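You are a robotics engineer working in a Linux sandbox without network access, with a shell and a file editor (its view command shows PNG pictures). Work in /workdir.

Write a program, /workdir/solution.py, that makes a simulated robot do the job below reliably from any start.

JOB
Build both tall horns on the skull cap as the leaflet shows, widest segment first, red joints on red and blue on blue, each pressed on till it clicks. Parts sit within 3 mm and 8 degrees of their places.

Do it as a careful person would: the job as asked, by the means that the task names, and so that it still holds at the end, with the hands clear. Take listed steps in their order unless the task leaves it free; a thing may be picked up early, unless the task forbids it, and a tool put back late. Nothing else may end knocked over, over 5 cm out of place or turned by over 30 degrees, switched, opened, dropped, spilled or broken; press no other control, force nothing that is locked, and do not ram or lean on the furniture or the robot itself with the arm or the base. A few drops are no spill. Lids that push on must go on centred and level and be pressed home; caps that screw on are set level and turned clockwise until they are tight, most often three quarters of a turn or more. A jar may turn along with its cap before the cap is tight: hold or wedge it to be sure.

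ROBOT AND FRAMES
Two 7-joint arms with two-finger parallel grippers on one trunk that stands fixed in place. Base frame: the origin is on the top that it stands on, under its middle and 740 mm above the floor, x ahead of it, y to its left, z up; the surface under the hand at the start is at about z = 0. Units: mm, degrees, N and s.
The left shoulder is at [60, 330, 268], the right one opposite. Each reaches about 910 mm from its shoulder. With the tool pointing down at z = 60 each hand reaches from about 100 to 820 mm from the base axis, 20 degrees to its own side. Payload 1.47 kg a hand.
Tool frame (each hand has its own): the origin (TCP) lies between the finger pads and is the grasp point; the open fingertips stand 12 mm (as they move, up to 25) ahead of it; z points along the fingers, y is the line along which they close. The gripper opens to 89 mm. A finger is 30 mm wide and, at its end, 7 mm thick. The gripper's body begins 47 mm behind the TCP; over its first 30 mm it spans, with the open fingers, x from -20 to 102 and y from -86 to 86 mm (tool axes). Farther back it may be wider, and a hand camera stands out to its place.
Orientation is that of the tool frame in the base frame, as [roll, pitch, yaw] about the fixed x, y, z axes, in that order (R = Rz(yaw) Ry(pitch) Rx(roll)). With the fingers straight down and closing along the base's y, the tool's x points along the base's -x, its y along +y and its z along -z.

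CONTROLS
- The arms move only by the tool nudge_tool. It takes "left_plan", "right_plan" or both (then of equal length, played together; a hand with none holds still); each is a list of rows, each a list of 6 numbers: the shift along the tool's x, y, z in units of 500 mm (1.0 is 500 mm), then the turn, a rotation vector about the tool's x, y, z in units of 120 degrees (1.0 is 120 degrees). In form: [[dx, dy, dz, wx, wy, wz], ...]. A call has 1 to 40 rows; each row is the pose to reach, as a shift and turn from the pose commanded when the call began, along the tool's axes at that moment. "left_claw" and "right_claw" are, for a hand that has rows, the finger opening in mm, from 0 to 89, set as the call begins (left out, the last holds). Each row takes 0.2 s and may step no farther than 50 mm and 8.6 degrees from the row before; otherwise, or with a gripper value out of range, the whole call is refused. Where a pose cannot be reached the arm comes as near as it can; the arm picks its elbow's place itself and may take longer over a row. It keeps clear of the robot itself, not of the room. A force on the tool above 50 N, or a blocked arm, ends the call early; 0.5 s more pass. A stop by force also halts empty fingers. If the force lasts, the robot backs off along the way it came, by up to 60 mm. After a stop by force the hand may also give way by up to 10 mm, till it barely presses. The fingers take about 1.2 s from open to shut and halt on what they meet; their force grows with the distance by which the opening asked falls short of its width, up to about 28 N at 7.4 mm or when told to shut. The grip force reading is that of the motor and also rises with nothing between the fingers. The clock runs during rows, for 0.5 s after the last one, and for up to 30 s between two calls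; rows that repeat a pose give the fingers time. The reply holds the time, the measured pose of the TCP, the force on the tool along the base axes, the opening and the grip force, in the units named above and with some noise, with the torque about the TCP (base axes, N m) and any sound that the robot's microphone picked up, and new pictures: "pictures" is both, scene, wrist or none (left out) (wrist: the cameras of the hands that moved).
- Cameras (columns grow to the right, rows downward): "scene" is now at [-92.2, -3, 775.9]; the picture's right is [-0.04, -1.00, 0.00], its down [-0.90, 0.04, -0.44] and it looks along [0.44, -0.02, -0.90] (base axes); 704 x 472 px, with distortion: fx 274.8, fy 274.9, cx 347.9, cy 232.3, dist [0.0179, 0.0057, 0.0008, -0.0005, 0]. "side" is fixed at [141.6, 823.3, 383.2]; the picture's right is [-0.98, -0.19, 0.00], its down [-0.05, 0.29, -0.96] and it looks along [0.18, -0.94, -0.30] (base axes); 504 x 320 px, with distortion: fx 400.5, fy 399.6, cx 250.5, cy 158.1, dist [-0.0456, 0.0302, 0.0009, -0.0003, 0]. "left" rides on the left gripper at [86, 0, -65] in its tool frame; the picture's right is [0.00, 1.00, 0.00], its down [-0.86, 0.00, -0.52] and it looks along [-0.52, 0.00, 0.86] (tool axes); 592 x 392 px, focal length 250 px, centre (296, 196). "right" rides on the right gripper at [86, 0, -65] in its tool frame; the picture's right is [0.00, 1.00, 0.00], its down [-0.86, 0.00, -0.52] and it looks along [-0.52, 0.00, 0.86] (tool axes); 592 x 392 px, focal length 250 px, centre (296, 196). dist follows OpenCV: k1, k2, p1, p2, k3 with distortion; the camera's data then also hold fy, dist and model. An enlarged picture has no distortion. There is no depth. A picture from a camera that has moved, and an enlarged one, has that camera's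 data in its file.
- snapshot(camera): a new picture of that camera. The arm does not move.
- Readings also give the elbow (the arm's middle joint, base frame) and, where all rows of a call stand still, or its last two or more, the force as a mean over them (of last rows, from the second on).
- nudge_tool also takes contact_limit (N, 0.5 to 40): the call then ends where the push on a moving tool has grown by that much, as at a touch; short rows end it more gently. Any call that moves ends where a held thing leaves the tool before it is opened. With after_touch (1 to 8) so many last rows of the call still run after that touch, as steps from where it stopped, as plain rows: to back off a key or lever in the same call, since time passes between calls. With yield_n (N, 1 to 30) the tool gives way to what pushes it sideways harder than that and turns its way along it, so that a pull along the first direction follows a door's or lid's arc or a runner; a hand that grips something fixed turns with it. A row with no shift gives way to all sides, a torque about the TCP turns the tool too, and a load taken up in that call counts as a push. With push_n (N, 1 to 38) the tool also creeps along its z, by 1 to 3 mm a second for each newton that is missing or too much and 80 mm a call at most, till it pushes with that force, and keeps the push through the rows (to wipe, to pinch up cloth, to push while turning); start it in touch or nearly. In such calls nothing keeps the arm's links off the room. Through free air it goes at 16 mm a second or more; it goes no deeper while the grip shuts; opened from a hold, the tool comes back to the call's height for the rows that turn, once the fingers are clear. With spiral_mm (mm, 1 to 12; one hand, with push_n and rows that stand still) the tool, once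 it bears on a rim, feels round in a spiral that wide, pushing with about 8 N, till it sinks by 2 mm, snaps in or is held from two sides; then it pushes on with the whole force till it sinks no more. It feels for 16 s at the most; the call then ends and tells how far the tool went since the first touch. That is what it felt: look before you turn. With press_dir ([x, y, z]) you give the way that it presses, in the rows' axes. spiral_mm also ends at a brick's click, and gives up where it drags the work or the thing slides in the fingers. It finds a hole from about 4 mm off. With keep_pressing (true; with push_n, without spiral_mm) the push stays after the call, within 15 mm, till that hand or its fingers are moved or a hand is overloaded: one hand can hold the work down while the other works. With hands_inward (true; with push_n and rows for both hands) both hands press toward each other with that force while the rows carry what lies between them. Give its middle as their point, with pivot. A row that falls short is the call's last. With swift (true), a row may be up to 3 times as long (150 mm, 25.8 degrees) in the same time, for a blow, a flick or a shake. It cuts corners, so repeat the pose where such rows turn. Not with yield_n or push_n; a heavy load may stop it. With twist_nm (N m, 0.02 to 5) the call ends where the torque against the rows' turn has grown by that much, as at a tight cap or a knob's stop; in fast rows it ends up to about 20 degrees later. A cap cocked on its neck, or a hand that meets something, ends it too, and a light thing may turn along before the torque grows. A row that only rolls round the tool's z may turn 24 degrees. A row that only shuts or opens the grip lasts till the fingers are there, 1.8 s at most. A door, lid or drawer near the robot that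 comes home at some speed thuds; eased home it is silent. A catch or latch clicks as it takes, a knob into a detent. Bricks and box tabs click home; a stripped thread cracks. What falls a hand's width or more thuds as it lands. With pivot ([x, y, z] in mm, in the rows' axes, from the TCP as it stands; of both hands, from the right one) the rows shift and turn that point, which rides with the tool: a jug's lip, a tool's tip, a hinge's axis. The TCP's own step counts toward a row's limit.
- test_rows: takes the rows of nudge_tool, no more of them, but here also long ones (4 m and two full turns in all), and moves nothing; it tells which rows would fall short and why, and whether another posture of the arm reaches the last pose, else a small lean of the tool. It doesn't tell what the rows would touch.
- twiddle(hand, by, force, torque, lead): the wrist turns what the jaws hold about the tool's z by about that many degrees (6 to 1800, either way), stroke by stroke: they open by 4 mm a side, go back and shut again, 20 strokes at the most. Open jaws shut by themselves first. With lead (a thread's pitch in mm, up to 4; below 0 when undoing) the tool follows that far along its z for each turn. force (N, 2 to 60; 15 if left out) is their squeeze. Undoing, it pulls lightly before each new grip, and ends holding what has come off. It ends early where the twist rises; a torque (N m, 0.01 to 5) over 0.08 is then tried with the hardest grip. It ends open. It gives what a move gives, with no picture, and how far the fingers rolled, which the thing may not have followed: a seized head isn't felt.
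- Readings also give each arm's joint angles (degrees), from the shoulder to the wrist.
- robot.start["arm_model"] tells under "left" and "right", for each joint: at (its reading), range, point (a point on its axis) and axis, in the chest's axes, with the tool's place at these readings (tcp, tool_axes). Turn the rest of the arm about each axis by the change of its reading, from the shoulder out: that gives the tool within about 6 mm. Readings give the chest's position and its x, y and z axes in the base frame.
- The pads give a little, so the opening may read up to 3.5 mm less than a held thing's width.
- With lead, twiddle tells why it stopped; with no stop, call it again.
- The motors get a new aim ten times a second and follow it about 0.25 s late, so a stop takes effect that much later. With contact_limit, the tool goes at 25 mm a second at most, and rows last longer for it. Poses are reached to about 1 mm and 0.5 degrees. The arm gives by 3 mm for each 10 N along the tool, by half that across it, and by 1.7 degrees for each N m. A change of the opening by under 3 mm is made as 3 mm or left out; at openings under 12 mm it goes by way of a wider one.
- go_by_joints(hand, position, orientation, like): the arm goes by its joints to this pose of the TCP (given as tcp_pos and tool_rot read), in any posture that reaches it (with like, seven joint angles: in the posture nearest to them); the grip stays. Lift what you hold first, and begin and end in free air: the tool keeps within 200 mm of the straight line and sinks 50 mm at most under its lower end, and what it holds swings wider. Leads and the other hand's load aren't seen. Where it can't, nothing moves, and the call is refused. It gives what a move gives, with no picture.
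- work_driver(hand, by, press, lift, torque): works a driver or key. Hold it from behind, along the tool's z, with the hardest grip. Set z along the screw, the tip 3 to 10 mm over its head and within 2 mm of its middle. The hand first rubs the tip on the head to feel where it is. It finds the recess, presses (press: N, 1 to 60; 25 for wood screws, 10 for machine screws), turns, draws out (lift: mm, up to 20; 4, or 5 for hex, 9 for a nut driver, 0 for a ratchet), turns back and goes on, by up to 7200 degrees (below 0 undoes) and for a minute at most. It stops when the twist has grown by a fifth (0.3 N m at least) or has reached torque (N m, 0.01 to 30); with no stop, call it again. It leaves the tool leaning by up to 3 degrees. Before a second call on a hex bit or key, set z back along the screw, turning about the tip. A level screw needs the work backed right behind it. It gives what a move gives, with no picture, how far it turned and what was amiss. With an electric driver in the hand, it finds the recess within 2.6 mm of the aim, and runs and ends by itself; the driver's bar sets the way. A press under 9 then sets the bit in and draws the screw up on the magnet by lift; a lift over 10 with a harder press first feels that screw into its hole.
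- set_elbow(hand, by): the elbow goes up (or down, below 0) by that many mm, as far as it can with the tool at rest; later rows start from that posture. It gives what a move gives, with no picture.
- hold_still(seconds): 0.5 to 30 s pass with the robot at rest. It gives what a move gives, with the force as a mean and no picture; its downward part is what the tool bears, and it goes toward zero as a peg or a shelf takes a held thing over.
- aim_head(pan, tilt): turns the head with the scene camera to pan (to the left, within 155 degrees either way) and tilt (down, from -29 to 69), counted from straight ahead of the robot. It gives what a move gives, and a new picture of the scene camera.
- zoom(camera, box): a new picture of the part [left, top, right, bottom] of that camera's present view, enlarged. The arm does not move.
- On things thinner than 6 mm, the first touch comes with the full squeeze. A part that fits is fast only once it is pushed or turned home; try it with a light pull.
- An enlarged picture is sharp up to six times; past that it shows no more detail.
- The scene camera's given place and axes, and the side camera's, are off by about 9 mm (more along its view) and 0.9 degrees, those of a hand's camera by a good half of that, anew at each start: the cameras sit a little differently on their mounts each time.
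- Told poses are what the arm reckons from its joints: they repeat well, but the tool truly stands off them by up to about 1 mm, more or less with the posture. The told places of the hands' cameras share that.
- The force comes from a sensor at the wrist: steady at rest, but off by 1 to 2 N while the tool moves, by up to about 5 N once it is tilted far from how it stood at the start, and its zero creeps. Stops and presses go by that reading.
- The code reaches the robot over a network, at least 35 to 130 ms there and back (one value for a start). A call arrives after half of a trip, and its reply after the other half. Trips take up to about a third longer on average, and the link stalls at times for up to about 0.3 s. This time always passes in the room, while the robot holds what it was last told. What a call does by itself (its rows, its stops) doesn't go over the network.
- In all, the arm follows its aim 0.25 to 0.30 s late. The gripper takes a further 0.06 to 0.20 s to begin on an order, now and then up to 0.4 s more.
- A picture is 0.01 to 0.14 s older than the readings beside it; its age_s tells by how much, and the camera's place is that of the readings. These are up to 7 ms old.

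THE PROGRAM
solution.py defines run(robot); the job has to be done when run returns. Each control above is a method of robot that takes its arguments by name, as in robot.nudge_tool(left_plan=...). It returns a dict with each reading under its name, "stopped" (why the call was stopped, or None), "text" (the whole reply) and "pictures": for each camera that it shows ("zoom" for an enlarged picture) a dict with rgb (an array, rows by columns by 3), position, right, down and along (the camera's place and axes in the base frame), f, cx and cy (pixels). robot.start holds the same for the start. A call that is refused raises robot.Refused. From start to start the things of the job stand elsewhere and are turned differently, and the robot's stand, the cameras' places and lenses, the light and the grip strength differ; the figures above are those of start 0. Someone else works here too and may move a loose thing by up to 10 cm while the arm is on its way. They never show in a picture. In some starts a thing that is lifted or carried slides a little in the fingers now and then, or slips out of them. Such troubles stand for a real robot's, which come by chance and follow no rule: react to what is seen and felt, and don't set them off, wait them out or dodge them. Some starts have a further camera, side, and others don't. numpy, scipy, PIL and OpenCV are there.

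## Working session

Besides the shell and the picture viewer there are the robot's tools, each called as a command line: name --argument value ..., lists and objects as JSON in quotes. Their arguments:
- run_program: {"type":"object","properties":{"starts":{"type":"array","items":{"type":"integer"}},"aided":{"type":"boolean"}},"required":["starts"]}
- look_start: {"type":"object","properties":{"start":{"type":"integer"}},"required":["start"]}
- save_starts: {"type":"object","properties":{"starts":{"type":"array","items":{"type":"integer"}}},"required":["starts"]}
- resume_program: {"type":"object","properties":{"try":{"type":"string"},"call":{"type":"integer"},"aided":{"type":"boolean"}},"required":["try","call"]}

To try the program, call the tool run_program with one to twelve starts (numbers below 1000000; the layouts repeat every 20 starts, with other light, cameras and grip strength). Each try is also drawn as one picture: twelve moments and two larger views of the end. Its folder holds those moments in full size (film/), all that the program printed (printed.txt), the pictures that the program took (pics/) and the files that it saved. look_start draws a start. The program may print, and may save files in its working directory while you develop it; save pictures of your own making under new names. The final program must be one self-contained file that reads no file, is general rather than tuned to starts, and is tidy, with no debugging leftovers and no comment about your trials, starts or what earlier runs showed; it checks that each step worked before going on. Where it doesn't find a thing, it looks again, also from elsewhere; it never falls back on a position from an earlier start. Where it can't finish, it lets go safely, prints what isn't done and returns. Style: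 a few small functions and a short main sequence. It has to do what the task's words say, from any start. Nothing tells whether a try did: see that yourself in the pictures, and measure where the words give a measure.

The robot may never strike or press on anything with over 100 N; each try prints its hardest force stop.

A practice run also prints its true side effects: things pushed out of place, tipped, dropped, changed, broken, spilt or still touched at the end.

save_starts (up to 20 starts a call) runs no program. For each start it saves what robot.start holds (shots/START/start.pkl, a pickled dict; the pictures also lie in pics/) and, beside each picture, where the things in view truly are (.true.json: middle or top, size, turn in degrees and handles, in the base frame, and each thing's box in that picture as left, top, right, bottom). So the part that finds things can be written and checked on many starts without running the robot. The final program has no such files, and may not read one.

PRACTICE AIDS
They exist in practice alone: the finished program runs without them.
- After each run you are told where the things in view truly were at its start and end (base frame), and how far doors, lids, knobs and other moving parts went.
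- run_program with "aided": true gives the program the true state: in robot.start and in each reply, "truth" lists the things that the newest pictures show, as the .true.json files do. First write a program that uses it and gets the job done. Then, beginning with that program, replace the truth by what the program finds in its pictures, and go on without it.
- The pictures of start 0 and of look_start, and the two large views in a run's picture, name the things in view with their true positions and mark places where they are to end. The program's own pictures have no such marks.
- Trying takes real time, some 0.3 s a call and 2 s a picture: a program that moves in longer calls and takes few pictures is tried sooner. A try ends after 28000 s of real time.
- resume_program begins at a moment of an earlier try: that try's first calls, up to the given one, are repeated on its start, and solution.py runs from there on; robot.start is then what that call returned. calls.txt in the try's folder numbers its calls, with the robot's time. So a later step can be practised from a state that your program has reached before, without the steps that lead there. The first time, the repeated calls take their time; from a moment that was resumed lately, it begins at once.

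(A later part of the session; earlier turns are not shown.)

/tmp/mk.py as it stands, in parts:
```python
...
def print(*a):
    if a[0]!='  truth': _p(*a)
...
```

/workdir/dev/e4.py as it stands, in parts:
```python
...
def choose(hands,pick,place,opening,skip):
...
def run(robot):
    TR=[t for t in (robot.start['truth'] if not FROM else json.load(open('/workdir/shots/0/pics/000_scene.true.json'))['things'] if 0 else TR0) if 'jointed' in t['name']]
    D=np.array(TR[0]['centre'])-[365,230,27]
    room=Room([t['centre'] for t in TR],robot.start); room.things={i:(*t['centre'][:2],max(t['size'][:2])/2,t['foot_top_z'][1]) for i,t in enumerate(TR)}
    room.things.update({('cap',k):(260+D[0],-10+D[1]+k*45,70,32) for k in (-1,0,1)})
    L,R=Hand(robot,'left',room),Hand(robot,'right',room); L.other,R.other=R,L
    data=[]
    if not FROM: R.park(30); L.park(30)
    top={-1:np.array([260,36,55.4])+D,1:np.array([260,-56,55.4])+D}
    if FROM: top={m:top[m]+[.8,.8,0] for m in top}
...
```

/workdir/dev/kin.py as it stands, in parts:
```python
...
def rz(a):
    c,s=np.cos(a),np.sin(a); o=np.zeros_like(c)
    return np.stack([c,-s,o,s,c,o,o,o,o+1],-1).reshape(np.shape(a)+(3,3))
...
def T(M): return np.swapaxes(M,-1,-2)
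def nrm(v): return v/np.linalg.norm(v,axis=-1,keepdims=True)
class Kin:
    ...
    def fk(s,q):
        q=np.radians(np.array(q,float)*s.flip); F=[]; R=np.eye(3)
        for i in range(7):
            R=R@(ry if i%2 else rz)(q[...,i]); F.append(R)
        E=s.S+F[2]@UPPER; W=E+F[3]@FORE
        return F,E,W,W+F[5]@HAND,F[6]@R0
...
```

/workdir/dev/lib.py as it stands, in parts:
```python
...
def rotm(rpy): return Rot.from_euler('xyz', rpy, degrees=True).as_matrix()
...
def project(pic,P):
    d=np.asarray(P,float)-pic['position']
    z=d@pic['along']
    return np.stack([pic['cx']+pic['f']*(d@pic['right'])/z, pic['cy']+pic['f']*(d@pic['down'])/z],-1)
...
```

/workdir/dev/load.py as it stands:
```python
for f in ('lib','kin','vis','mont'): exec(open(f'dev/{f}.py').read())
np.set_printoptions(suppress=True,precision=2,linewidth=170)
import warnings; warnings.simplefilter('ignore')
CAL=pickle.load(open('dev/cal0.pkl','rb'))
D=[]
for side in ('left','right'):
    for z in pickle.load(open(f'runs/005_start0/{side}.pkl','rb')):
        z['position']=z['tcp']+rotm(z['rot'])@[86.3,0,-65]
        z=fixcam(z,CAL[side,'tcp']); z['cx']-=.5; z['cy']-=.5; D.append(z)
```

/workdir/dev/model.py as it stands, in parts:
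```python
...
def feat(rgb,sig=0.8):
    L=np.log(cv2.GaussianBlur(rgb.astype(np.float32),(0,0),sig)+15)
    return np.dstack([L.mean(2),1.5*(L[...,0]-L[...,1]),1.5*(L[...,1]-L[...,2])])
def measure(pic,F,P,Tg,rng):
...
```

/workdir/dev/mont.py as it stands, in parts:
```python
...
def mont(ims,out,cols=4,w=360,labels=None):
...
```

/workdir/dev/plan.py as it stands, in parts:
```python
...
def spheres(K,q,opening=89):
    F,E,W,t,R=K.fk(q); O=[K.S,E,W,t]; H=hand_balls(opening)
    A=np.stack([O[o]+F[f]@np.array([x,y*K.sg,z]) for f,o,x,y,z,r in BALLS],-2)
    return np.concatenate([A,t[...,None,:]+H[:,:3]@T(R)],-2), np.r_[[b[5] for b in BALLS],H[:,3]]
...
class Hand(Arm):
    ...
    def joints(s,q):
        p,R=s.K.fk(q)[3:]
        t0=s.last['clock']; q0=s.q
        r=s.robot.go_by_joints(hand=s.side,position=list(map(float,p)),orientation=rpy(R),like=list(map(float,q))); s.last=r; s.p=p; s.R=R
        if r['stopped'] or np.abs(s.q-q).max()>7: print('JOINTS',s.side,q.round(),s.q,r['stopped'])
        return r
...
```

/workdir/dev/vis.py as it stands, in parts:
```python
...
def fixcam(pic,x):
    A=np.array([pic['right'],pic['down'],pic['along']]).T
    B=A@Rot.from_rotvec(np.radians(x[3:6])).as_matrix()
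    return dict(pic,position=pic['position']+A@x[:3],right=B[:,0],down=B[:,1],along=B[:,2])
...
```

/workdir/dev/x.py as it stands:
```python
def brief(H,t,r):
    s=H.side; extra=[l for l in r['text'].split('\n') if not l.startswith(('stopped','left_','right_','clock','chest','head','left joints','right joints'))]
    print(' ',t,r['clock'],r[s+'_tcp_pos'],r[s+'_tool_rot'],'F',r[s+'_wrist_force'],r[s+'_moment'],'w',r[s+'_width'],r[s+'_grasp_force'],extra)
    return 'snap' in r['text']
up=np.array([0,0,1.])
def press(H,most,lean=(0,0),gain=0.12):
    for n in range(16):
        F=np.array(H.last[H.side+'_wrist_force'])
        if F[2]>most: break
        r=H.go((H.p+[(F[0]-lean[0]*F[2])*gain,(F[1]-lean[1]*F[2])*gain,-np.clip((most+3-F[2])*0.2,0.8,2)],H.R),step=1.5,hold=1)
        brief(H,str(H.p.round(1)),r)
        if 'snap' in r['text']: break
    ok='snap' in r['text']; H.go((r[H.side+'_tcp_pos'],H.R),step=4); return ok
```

View /workdir/pics/m1.png

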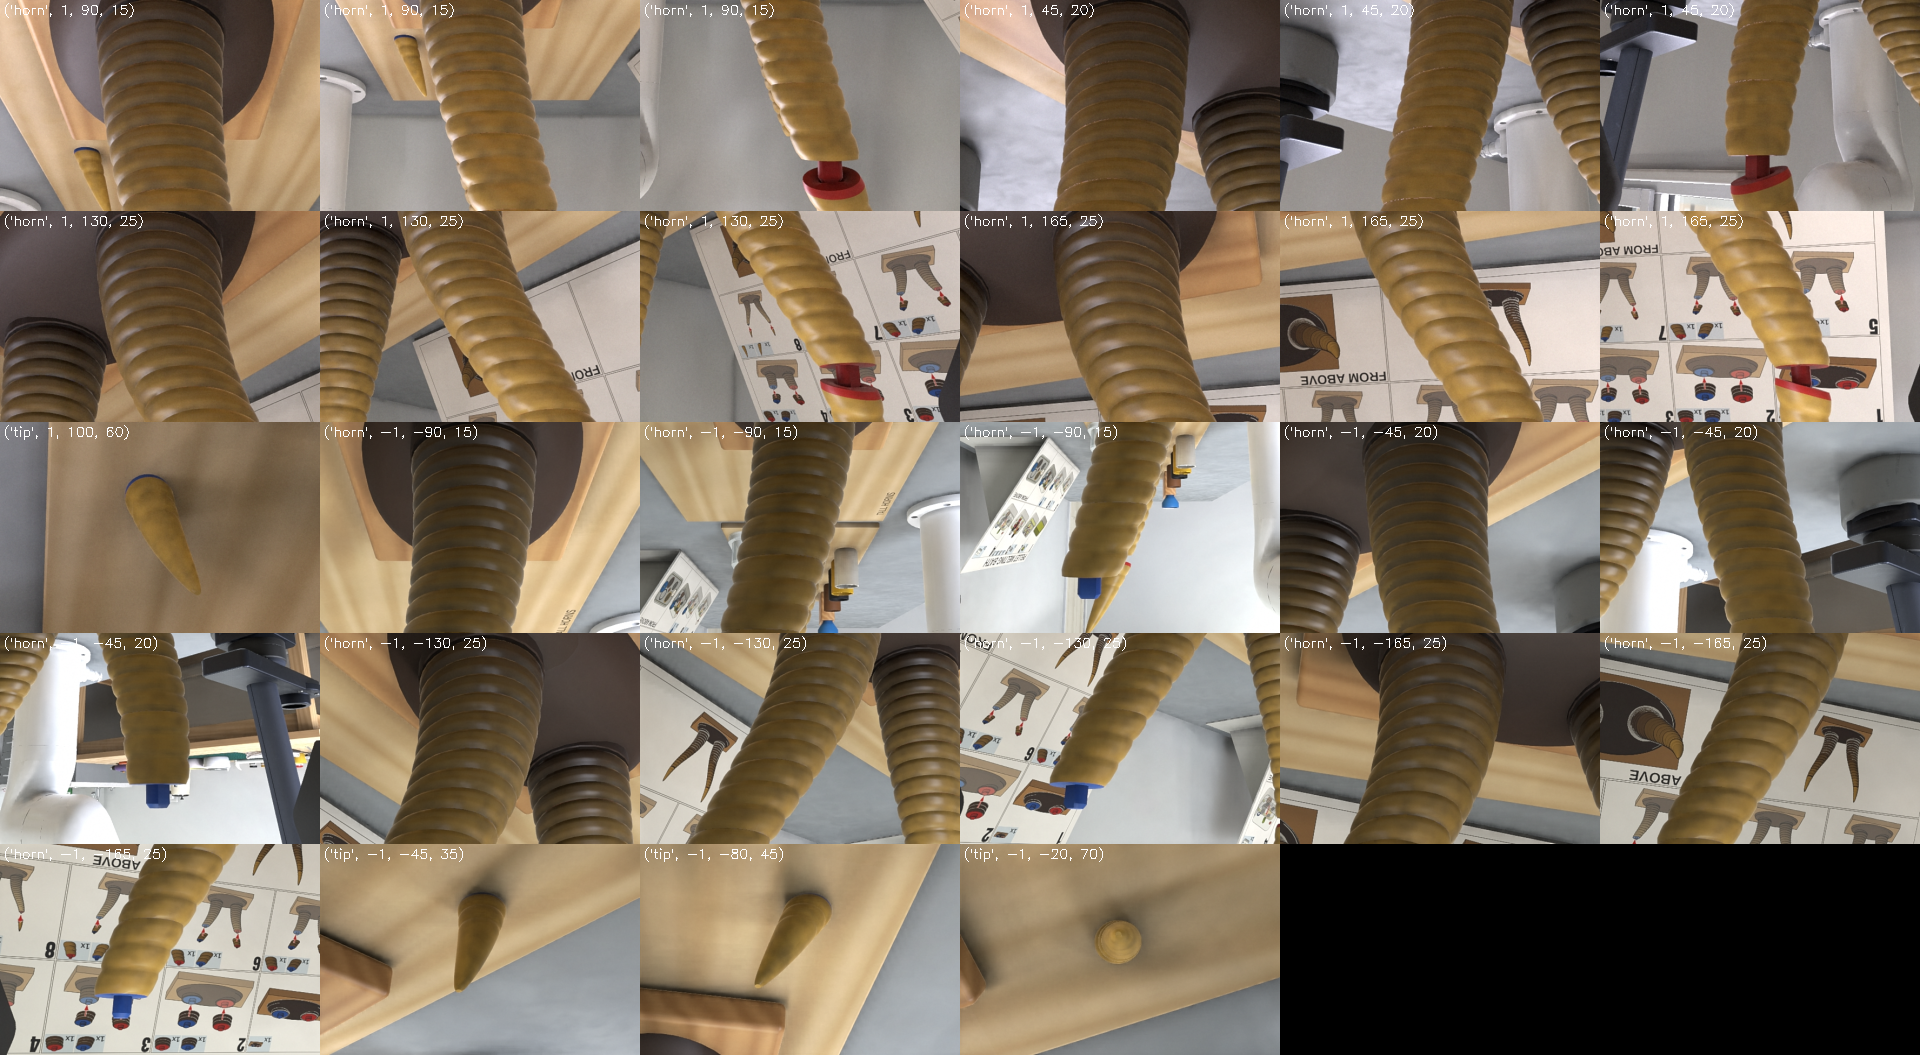

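```bash
cd /workdir; grep -n "go_by" runs/017_start0/calls.txt | tail -22 | tr '\n' ';'; sed -n 515,535p runs/017_start0/calls.txt | tr '\n' ';'
```

```text
497:497 599.5 s go_by_joints;503:503 605.3 s go_by_joints;504:504 607.8 s go_by_joints;510:510 612.7 s go_by_joints;511:511 615.5 s go_by_joints;515:515 620.4 s go_by_joints;516:516 623.4 s go_by_joints;517:517 627.3 s go_by_joints;523:523 631.0 s go_by_joints;529:529 635.5 s go_by_joints;530:530 637.6 s go_by_joints;536:536 643.7 s go_by_joints;537:537 646.2 s go_by_joints;543:543 651.8 s go_by_joints;544:544 654.0 s go_by_joints;548:548 660.4 s go_by_joints;549:549 662.0 s go_by_joints;553:553 665.5 s go_by_joints;557:557 673.1 s go_by_joints;558:558 677.1 s go_by_joints;559:559 679.6 s go_by_joints;560:560 681.0 s go_by_joints;515 620.4 s go_by_joints;516 623.4 s go_by_joints;517 627.3 s go_by_joints;518 628.1 s nudge_tool;519 629.3 s nudge_tool;520 629.3 s zoom;521 629.4 s zoom;522 629.5 s zoom;523 631.0 s go_by_joints;524 631.8 s nudge_tool;525 633.0 s nudge_tool;526 633.0 s zoom;527 633.1 s zoom;528 633.1 s zoom;529 635.5 s go_by_joints;530 637.6 s go_by_joints;531 638.4 s nudge_tool;532 639.6 s nudge_tool;533 639.6 s zoom;534 639.7 s zoom;535 639.8 s zoom;
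```

```bash
cd /workdir; cat > /tmp/e.py <<'E'
def run(robot):
    np.set_printoptions(suppress=True,precision=1,linewidth=170)
    H=Hand(robot,'right',None); q0=H.q; q1=np.array([7.,-104,31,176,53,81,141]); print(q0)
    for t in np.linspace(0,1,11):
        B,r=spheres(H.K,q0+(q1-q0)*t); print(t,q0+(q1-q0)*t,(B[:,1]-r).min().round())
    H=Hand(robot,'left',None); H.room=None
    rng=np.random.default_rng(0)
    for i in range(14):
        q=np.array([30,-40,10,130,0,80,-90.])+rng.normal(size=7)*[15,10,20,15,40,20,40]
        if H.K.fk(q)[3][2]<330 or H.K.fk(q)[3][1]<100 or H.K.fk(q)[3][0]>430: continue
        t=H.last['clock']; q0=H.q
        try: H.joints(q)
        except robot.Refused as e: print(e); continue
        print(np.abs(q-q0).max().round(),round(H.last['clock']-t,1),q,H.q-q)
E
cat dev/lib.py dev/kin.py dev/plan.py dev/x.py /tmp/e.py > solution.py
```

```text
(no output)
```

resume_program --try "017_start0" --call 528 --aided true

```text
start 0: the program ran to its end; ended at 641 s after 4 calls; force stops 0; side effects: none; picture: runs/018_start0/film.png
truly, at the start (base frame, mm): red-jointed horn segment middle [365.0, 230.0, 27.0], turned -81.0 degrees; red-jointed horn segment middle [274.0, 281.0, 27.0], turned -62.0 degrees; red-jointed horn segment middle [194.0, 164.0, 27.0], turned -71.0 degrees; red-jointed horn segment middle [363.0, 320.0, 26.0], turned -109.0 degrees; red-jointed horn segment middle [195.0, 254.0, 26.0], turned -104.0 degrees; red-jointed horn segment middle [361.0, 144.0, 26.0], turned -64.0 degrees; red-jointed horn tip middle [283.0, 183.0, 36.0], turned -125.0 degrees; blue-jointed horn segment middle [275.0, -300.0, 27.0], turned -67.0 degrees; blue-jointed horn segment middle [361.0, -161.0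, 27.0], turned -69.0 degrees; blue-jointed horn segment middle [361.0, -339.0, 27.0], turned -92.0 degrees; blue-jointed horn segment middle [278.0, -210.0, 26.0], turned -104.0 degrees; blue-jointed horn segment middle [366.0, -255.0, 26.0], turned -105.0 degrees; blue-jointed horn segment middle [194.0, -274.0, 26.0], turned -107.0 degrees; blue-jointed horn tip middle [200.0, -181.0, 36.0], turned -94.0 degrees; tall horn leaflet middle [543.0, -53.0, 133.0], turned -96.0 degrees; skull cap middle [260.0, -10.0, 37.0], turned -90.0 degrees
truly, at the end (base frame, mm): red-jointed horn segment middle [261.0, 36.0, 73.0], turned -89.0 degrees; red-jointed horn segment middle [262.0, 40.0, 100.0], turned -90.0 degrees; red-jointed horn segment middle [264.0, 47.0, 127.0], turned -89.0 degrees; red-jointed horn segment middle [269.0, 58.0, 153.0], turned -90.0 degrees; red-jointed horn segment middle [274.0, 70.0, 180.0], turned -90.0 degrees; red-jointed horn segment middle [281.0, 81.0, 207.0], turned -90.0 degrees; red-jointed horn tip middle [294.0, 80.0, 249.0], turned -88.0 degrees; blue-jointed horn segment middle [261.0, -56.0, 73.0], turned -91.0 degrees; blue-jointed horn segment middle [262.0, -59.0, 100.0], turned -90.0 degrees; blue-jointed horn segment middle [264.0, -67.0, 127.0], turned -91.0 degrees; blue-jointed horn segment middle [269.0, -78.0, 153.0], turned -90.0 degrees; blue-jointed horn segment middle [274.0, -90.0, 180.0], turned -91.0 degrees; blue-jointed horn segment middle [281.0, -101.0, 207.0], turned -88.0 degrees; blue-jointed horn tip middle [201.0, -181.0, 36.0], turned -94.0 degrees; skull cap middle [261.0, -10.0, 37.0], turned -90.0 degrees; tall horn board middle [281.0, -10.0, 5.0], turned -90.0 degrees
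[-18.7 -13.4  29.5 133.   36.7  86.4  42.1]
0.0 [-18.7 -13.4  29.5 133.   36.7  86.4  42.1] -422.0
0.1 [-16.1 -22.5  29.6 137.3  38.3  85.9  52. ] -419.0
0.2 [-13.6 -31.5  29.8 141.6  40.   85.3  61.9] -419.0
0.30000000000000004 [-11.  -40.6  29.9 145.9  41.6  84.8  71.8] -419.0
0.4 [ -8.4 -49.6  30.1 150.2  43.2  84.2  81.7] -420.0
0.5 [ -5.8 -58.7  30.2 154.5  44.9  83.7  91.6] -420.0
0.6000000000000001 [ -3.3 -67.8  30.4 158.8  46.5  83.2 101.4] -420.0
0.7000000000000001 [ -0.7 -76.8  30.6 163.1  48.1  82.6 111.3] -420.0
0.8 [  1.9 -85.9  30.7 167.4  49.7  82.1 121.2] -428.0
0.9 [  4.4 -94.9  30.9 171.7  51.4  81.5 131.1] -442.0
1.0 [   7. -104.   31.  176.   53.   81.  141.] -455.0
52.0 2.6 [ 31.9 -41.3  22.8 131.6 -21.4  87.2 -37.8] [-0.2 -0.1  0.1  0.1 -0.1 -0.1 -0.2]
61.0 2.0 [ 44.2 -47.  -15.3 120.7   1.7  33.5 -98.8] [ 0.3 -0.1 -0.2 -0.1  0.1  0.1 -0.1]
67.0 2.0 [ 11.3 -47.3  -0.9 125.3  16.5 100.9 -95.1] [ 1.9 -0.1 -0.8  0.1 -0.9 -0.5  1.1]
22.0 1.2 [ 23.1 -37.8 -10.2 126.9  -6.4  90.8 -81.4] [-0.   0.1 -0.1 -0.2  0.2  0.1 -0.3]
```

```bash
cd /workdir; cat > /tmp/a.py <<'E'
exec(open('dev/load.py').read())
from collections import Counter
print(Counter((z['side'],z['what'][0],z['what'][1]) for z in D))
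print(CAL)
S=[z for z in D if z['what'][0]!='cap' and z['what'][1] in (0,3,6,12,13)]
mont([z['rgb'] for z in S][:30],'pics/m1.png',6,300,[z['what'] for z in S])
E
python /tmp/a.py
```

```text
Counter({('left', 'cap', 1): 12, ('left', 'cap', -1): 12, ('right', 'cap', 1): 12, ('right', 'cap', -1): 12, ('left', 'part', 0): 4, ('left', 'part', 3): 4, ('left', 'part', 5): 4, ('left', 'part', 6): 4, ('left', 'part', 7): 4, ('left', 'part', 10): 4, ('left', 'part', 13): 4, ('right', 'part', 1): 4, ('right', 'part', 2): 4, ('right', 'part', 8): 4, ('right', 'part', 9): 4, ('right', 'part', 11): 4, ('right', 'part', 4): 3, ('left', 'part', 12): 1})
{('left', 'cam'): array([-4.22,  1.42, 12.68,  0.17,  0.79,  0.06]), ('left', 'tcp'): array([-3.99,  1.58, 12.16,  0.21,  0.78,  0.11]), ('right', 'cam'): array([ 3.31,  1.54,  9.45, -0.12,  0.13, -0.11]), ('right', 'tcp'): array([ 3.19,  1.39,  9.26, -0.21,  0.18, -0.22])}
```

View /workdir/pics/m1.png

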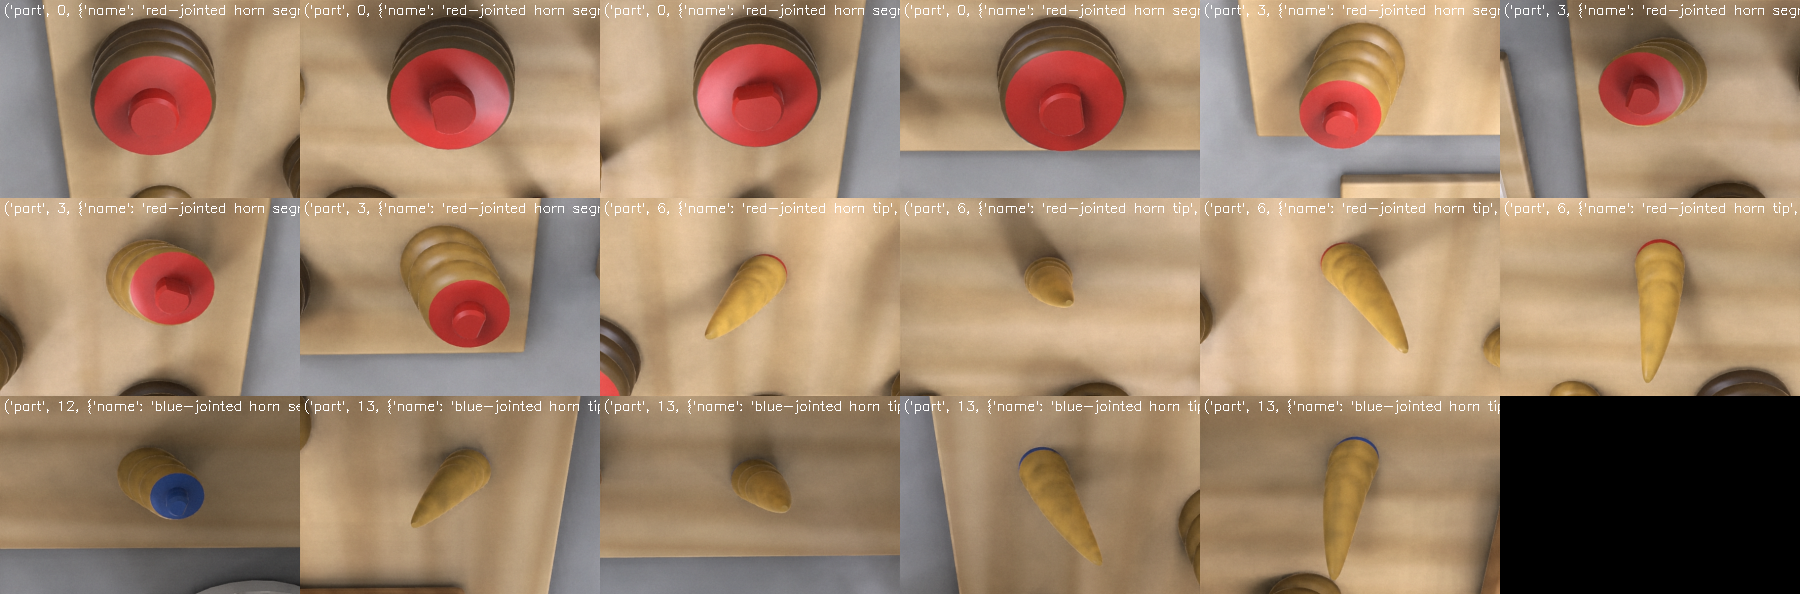

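```bash
cd /workdir; cat > dev/bundle.py <<'E'
exec(open('dev/load.py').read()); exec(open('dev/model.py').read())
from scipy.interpolate import CubicSpline
import sys
def get(run):
    out=[]
    for z in pickle.load(open(f'runs/{run}_start0/data.pkl','rb')):
        z['position']=np.array(z['tcp'])+rotm(z['rot'])@[86.3,0,-65]
        z=fixcam(z,CAL[z['side'],'tcp']); z['cx']-=.5; z['cy']-=.5; out.append(z)
    return out
TR=[t for t in json.load(open('shots/0/pics/000_scene.true.json'))['things'] if 'jointed' in t['name']]
KZ=[0,27,54,81,108,135,162,189,216]; RZ=[0,54,108,135,162,180,198,210,216]; BZ=[0,81,162,216]
G=dict(out=np.array([2.1,7.3,16.5,28.7,40.6,49.9,53,52]),ahead=np.array([.6,2.8,6.3,11.3,17.5,25.1,34,43.]),rad=np.array([25.3,20.8,16.1,13.4,10.4,8.2,5.4,3,1.]),
  rib=np.array([1.8,1.4,.8,0.1]),p=np.array([0.7]),face=np.array([24,22.87,20.6,18.3,15.9,13.18,10.22]),peg=np.array([10.5,9.6,8.6,7.7,6.7,5.6,4.5]),flat=np.array([6.8,6.1,5.6,5,4,3.6,2.9]),ph=np.array([8.5]*7),ch=np.array([1.2]),
  left=np.zeros(6),right=np.zeros(6))
SH=[(2.1,0.6),(5.2,2.2),(9.25,3.5),(12.2,5),(11.9,6.2),(9.3,7.6),(2,18)]
FACE={0:(365.75,232.32),1:(274.2,285.91),2:(195.09,170.4),3:(369.28,325.48),4:(200.82,260.86),5:(363.33,152.1),7:(276.13,-301.91),8:(363.99,-163.73),9:(363.45,-344.18),10:(279.53,-219.02),11:(368.17,-263.56)}
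OB=[] # picture, pose key, mirror, z0, z1
def part(z,i,tag):
    k=i%7; m=1 if i>6 else -1; yaw=TR[i]['yaw']+(180 if m<0 else 0); Z=rz(np.radians(yaw)); sh=np.array([SH[k][0],m*SH[k][1],0])
    base=np.r_[FACE[i],9.4]-Z@sh if i in FACE else np.r_[TR[i]['centre'][:2],9.4]-Z@([3.3,m*2.1,0] if k==5 else [0,m*4.5,0])
    G.setdefault((tag,i),np.r_[base,yaw]); OB.append((z,(tag,i),m,27*k,27*k+27*(1+(k==6)),True))
for z in D:
    if z['what'][0]=='part': part(z,z['what'][1],'a')
    else:
        m=-z['what'][1]; G.setdefault(('cap',m),np.array([260,-10-46*m,55.4,-90*m])); OB.append((z,('cap',m),m,0,0,True))
for z in get('012')+get('014')+get('016'):
    if z['what'][0] in('hover','near','between') and z['what'][1] not in (9,): part(z,z['what'][1],'b')
for z in get('017'):
    if z['what'][0]=='tip': part(z,13,'c'); G['c',13][0]=G['c',13][0] if ('c',13,1) in G else G['c',13][0]+0.2
    else:
        m=-z['what'][1]; G.setdefault(('horn',m),np.array([260.7,-9.7-46*m,55.4,-90*m])); OB.append((z,('horn',m),m,0,162,m>0))
try: G.update(pickle.load(open('dev/G.pkl','rb')))
except FileNotFoundError: pass
def curves(G):
    c=CubicSpline(KZ,np.c_[np.r_[0,G['out']],np.r_[0,G['ahead']]]); r=CubicSpline(RZ,G['rad'])
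    return c,lambda z:r(z)+np.interp(z,BZ,G['rib'])*np.abs(np.sin(np.pi*z/9))**G['p'][0]
def pts(G,cr,m,z0,z1,kind,z,a):
    c,r=cr; k=min(z1//27,6); mm=[1,m]
    R=np.choose(kind,[r(z),G['face'][k],G['peg'][k]-G['ch'][0],G['peg'][k],G['peg'][k],1,1])
    xy=R[:,None]*np.c_[np.cos(a),np.sin(a)]; fl=kind>4
    xy[fl]=np.c_[G['flat'][k]+0*a[fl],a[fl]]
    h=np.choose(kind,[0,0,G['ph'][k],0,G['ph'][k]-G['ch'][0],G['ph'][k],0])
    return np.c_[xy+(c(z)-c(z0))*mm,z-z0+h]
def edges(G,cr,m,z0,z1,eye,top):
    c,r=cr; k=min(z1//27,6); A=np.radians(np.arange(0,360,5.)); u=np.c_[np.cos(A),np.sin(A),0*A]; out=[]
    zs=np.arange(z0,z1+.01,0.45); C=(c(zs)-c(z0))*[1,m]; Rr=r(zs)
    if z1>z0:
        P=np.c_[C,zs-z0][:,None]+Rr[:,None,None]*u; N=u-np.array([0,0,1.])*(np.gradient(Rr,zs)[:,None]+np.gradient(C,zs,axis=0)@u[:,:2].T)[...,None]
        g=((eye-P)*N).sum(-1); Z,AA=np.meshgrid(zs,A,indexing='ij')
        s=(g[:-1]<0)&(g[1:]>=0); w=g[:-1][s]/(g[:-1][s]-g[1:][s]); n=N[:-1][s]*(1-w[:,None])+N[1:][s]*w[:,None]
        out.append((0*w,Z[:-1][s]+.45*w,AA[:-1][s],np.cross(n,eye-P[:-1][s])))
        g2=np.roll(g,-1,1); s=g*g2<0; s[1::2]=False; w=g[s]/(g[s]-g2[s]); n=N[s]*(1-w[:,None])+np.roll(N,-1,1)[s]*w[:,None]
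        out.append((0*w,Z[s],AA[s]+np.radians(5)*w,np.cross(n,eye-P[s])))
        s=g[0]>0; out.append((0*A[s],z0+0*A[s],A[s],np.cross([0,0,1.],u[s])))
    if z1<=162 and top:
        tg=np.cross([0,0,1.],u); out.append((1+0*A,z1+0*A,A,tg))
        for kind,rr in ((2,G['peg'][k]-G['ch'][0]),(3,G['peg'][k]),(4,G['peg'][k])):
            s=u[:,0]*rr<G['flat'][k]; s[1::2]=False; out.append((kind+0*A[s],z1+0*A[s],A[s],tg[s]))
            if kind<4:
                y=np.linspace(-.85,.85,15)*np.sqrt(max(rr*rr-G['flat'][k]**2,.1)); out.append((kind+3+0*y,z1+0*y,y,np.tile([0,1.,0],(15,1))))
    kind,z,a,Tg=(np.concatenate([o[i] for o in out]) for i in range(4)); kind=kind.astype(int)
    P=pts(G,cr,m,z0,z1,kind,z,a); d=nrm(eye-P); top3=np.r_[C[-1],z1-z0]
    def inside(X,mg=.12):
        zz=X[...,2]+z0; dd=np.hypot(X[...,0]-np.interp(zz,zs,C[:,0]),X[...,1]-np.interp(zz,zs,C[:,1])); Y=X-top3
        body=(zz>z0+mg)&(zz<z1-mg)&(dd<np.interp(zz,zs,Rr)-mg)
        return body|((z1<=162)&(Y[...,2]>0)&(Y[...,2]<G['ph'][k]-mg)&(Y[...,0]<G['flat'][k]-mg)&(np.hypot(Y[...,0],Y[...,1])<np.minimum(G['peg'][k],G['peg'][k]-G['ch'][0]+G['ph'][k]-Y[...,2])-mg))
    s=np.arange(0.6,70,0.8)[:,None]
    ok=~inside(P[:,None]+d[:,None]*s).any(1)&~((kind==0)&inside(P[:,None]-d[:,None]*s).any(1))
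    return kind[ok],z[ok],a[ok],nrm(Tg[ok])
def world(pose,P): return pose[:3]+P@rz(np.radians(pose[3])).T
FE=[feat(o[0]['rgb']) for o in OB]
def associate(G,rng):
    cr=curves(G); M=[]
    for (z,key,m,z0,z1,top),F in zip(OB,FE):
        pic=fixcam(z,G[z['side']]); Z=rz(np.radians(G[key][3])); kind,zz,a,Tg=edges(G,cr,m,z0,z1,Z.T@(pic['position']-G[key][:3]),top)
        P=world(G[key],pts(G,cr,m,z0,z1,kind,zz,a)); uv=project(pic,P); sc=pic['f']/np.linalg.norm(P.mean(0)-pic['position'])
        ok=(uv>8).all(1)&(uv<np.array(F.shape[1::-1])-8).all(1)
        if key[0]=='horn': ok&=zz>4
        e,n,b=measure(pic,F,P[ok],(Tg@Z.T)[ok],max(2,rng*sc))
        M.append((kind[ok],zz[ok],a[ok],e,n/sc,np.clip(b/0.15,0,1)))
    return M
def resid(G,M,only=None):
    cr=curves(G); out=[]
    for (z,key,m,z0,z1,top),(kind,zz,a,e,n,w) in zip(OB,M):
        if only is not None and key!=only: out.append(None); continue
        out.append(((project(fixcam(z,G[z['side']]),world(G[key],pts(G,cr,m,z0,z1,kind,zz,a)))-e)*n).sum(1))
    return out
G0={k:v.copy() for k,v in G.items()}
def step(G,rng,keys,c):
    M=associate(G,rng); idx=[(k,i) for k in keys for i in range(len(G[k]))]
    W0=np.concatenate([m[5] for m in M]); r0=resid(G,M); r=np.concatenate(r0); J=[]
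    for k,i in idx:
        G[k]=G[k].astype(float); G[k][i]+=1e-3; r1=resid(G,M,k if isinstance(k,tuple) else None); G[k][i]-=1e-3
        J.append(np.concatenate([0*b if a is None else (a-b)/1e-3 for a,b in zip(r1,r0)]).astype(np.float32))
    J=np.array(J).T; pr=np.full(len(idx),0.3); tgt=np.zeros(len(idx))
    for j,(k,i) in enumerate(idx):
        if isinstance(k,tuple) and k[0] in 'abc' and i==3: pr[j]=0.6; tgt[j]=TR[k[1]]['yaw']+(180 if k[1]<7 else 0)-G[k][3]
        if isinstance(k,tuple) and k[0] in 'abc' and i==2: pr[j]=3; tgt[j]=9.4-G[k][2]
    d=np.zeros(len(idx))
    for it in range(6):
        w=W0/(1+((r+J@d)/c)**2); d=np.linalg.solve(J.T@(J*w[:,None])+np.diag(pr**2),-J.T@(w*r)+pr**2*tgt)
    for (k,i),x in zip(idx,d): G[k][i]+=x
    print(rng,np.median(np.abs(r)).round(3),np.abs(d).max().round(2),flush=True); return M
def show(G,sel,out):
    M=associate(G,0.4); cr=curves(G); ims=[]; lab=[]
    for j in sel:
        z,key,m,z0,z1,top=OB[j]; kind,zz,a=M[j][:3]; im=z['rgb'].copy()
        for p in project(fixcam(z,G[z['side']]),world(G[key],pts(G,cr,m,z0,z1,kind,zz,a))): cv2.circle(im,(int(p[0]*8),int(p[1]*8)),9,(0,255,0),-1,cv2.LINE_AA,3)
        ims.append(im); lab.append(key)
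    mont(ims,out,4,480,lab)
if __name__=='__main__':
    poses=[k for k in G if isinstance(k,tuple)]; names=[k for k in G if not isinstance(k,tuple)]
    sched=eval(sys.argv[1])
    for rng,full in sched: step(G,rng,poses+(names if full else []),rng/4)
    pickle.dump(G,open('dev/G.pkl','wb'))
    for k in G: print(k,G[k])
    sel=[j for j,o in enumerate(OB) if o[1][0]=='horn'][1::5]+[j for j,o in enumerate(OB) if o[1][0] in 'ac' and o[3]==162][::3]+[j for j,o in enumerate(OB) if o[1][0]=='b'][1::5]
    show(G,sel[:16],'pics/m1.png')
E
time python dev/bundle.py "[(2.5,0),(2,0),(2,1),(1.5,1),(1.5,1),(1,1),(1,1),(.7,1),(.5,1),(.5,1)]"
```

```text
2.5 0.39 7.34
2 0.248 4.23
2 0.243 9.65
1.5 0.173 0.75
1.5 0.156 0.39
1 0.145 0.4
1 0.137 0.27
0.7 0.13 0.27
0.5 0.123 0.21
0.5 0.123 0.17
out [ 2.    7.17 16.63 29.1  41.53 51.01 56.11 58.07]
ahead [ 0.71  2.88  6.41 11.39 17.97 25.91 35.33 46.22]
rad [24.73 20.54 15.78 13.09 10.12  8.08  5.54  3.12  1.42]
rib [ 2.1   1.52  0.85 -0.24]
p [0.73]
face [24.13 22.94 20.71 18.37 15.92 13.22 10.21]
peg [10.52  9.63  8.71  7.75  6.73  5.59  4.35]
flat [6.61 5.93 5.27 4.96 3.85 3.23 2.2 ]
ph [8.66 9.02 8.96 8.82 8.01 7.89 7.97]
ch [1.25]
left [-0.1  -0.23 -0.22 -0.04 -0.    0.06]
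right [-0.17 -0.26 -0.75 -0.09  0.1  -0.  ]
('cap', -1) [259.98  36.22  55.47  90.59]
('cap', 1) [260.3  -56.02  55.44 -90.58]
('a', 0) [365.39 230.27   8.99  99.  ]
('a', 3) [360.4  315.44   9.14  70.46]
('a', 5) [360.42 140.1    9.27 116.33]
('a', 6) [278.68 185.55   9.18  55.25]
('a', 7) [ 274.73 -300.41   10.04  -66.98]
('a', 10) [ 277.7  -205.82    9.7  -103.79]
('a', 12) [ 191.01 -270.54    9.43 -106.95]
('a', 13) [ 194.48 -180.5     9.74  -93.62]
('a', 1) [274.67 280.37   9.68 117.79]
('a', 2) [194.8  160.31   9.37 108.98]
('a', 4) [191.39 250.37   9.45  75.91]
('a', 8) [ 360.12 -159.69    9.05  -69.09]
('a', 9) [ 360.27 -334.67    9.1   -91.99]
('a', 11) [ 365.19 -249.85    9.05 -105.53]
('b', 0) [365.04 230.57   8.98  98.94]
('b', 7) [ 275.37 -300.11    9.29  -67.05]
('b', 1) [275.69 280.     9.21 118.17]
('b', 8) [ 360.37 -159.95    9.45  -69.11]
('b', 2) [194.99 160.41   9.44 108.91]
('b', 3) [360.88 315.33   9.46  70.94]
('b', 10) [ 278.81 -205.05    9.36 -103.98]
('b', 4) [192.   250.62   9.66  76.22]
('b', 11) [ 365.59 -249.62    9.5  -104.97]
('b', 5) [361.06 140.44   9.55 116.34]
('b', 12) [ 191.93 -269.92    9.65 -106.42]
('b', 6) [278.97 185.88   9.41  55.12]
('horn', -1) [261.49  37.37  54.59  90.13]
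('c', 13) [ 195.64 -180.24    9.56  -94.08]
('horn', 1) [260.81 -55.56  55.1  -90.23]
real	0m31.953s
user	0m35.121s
sys	0m2.085s
```

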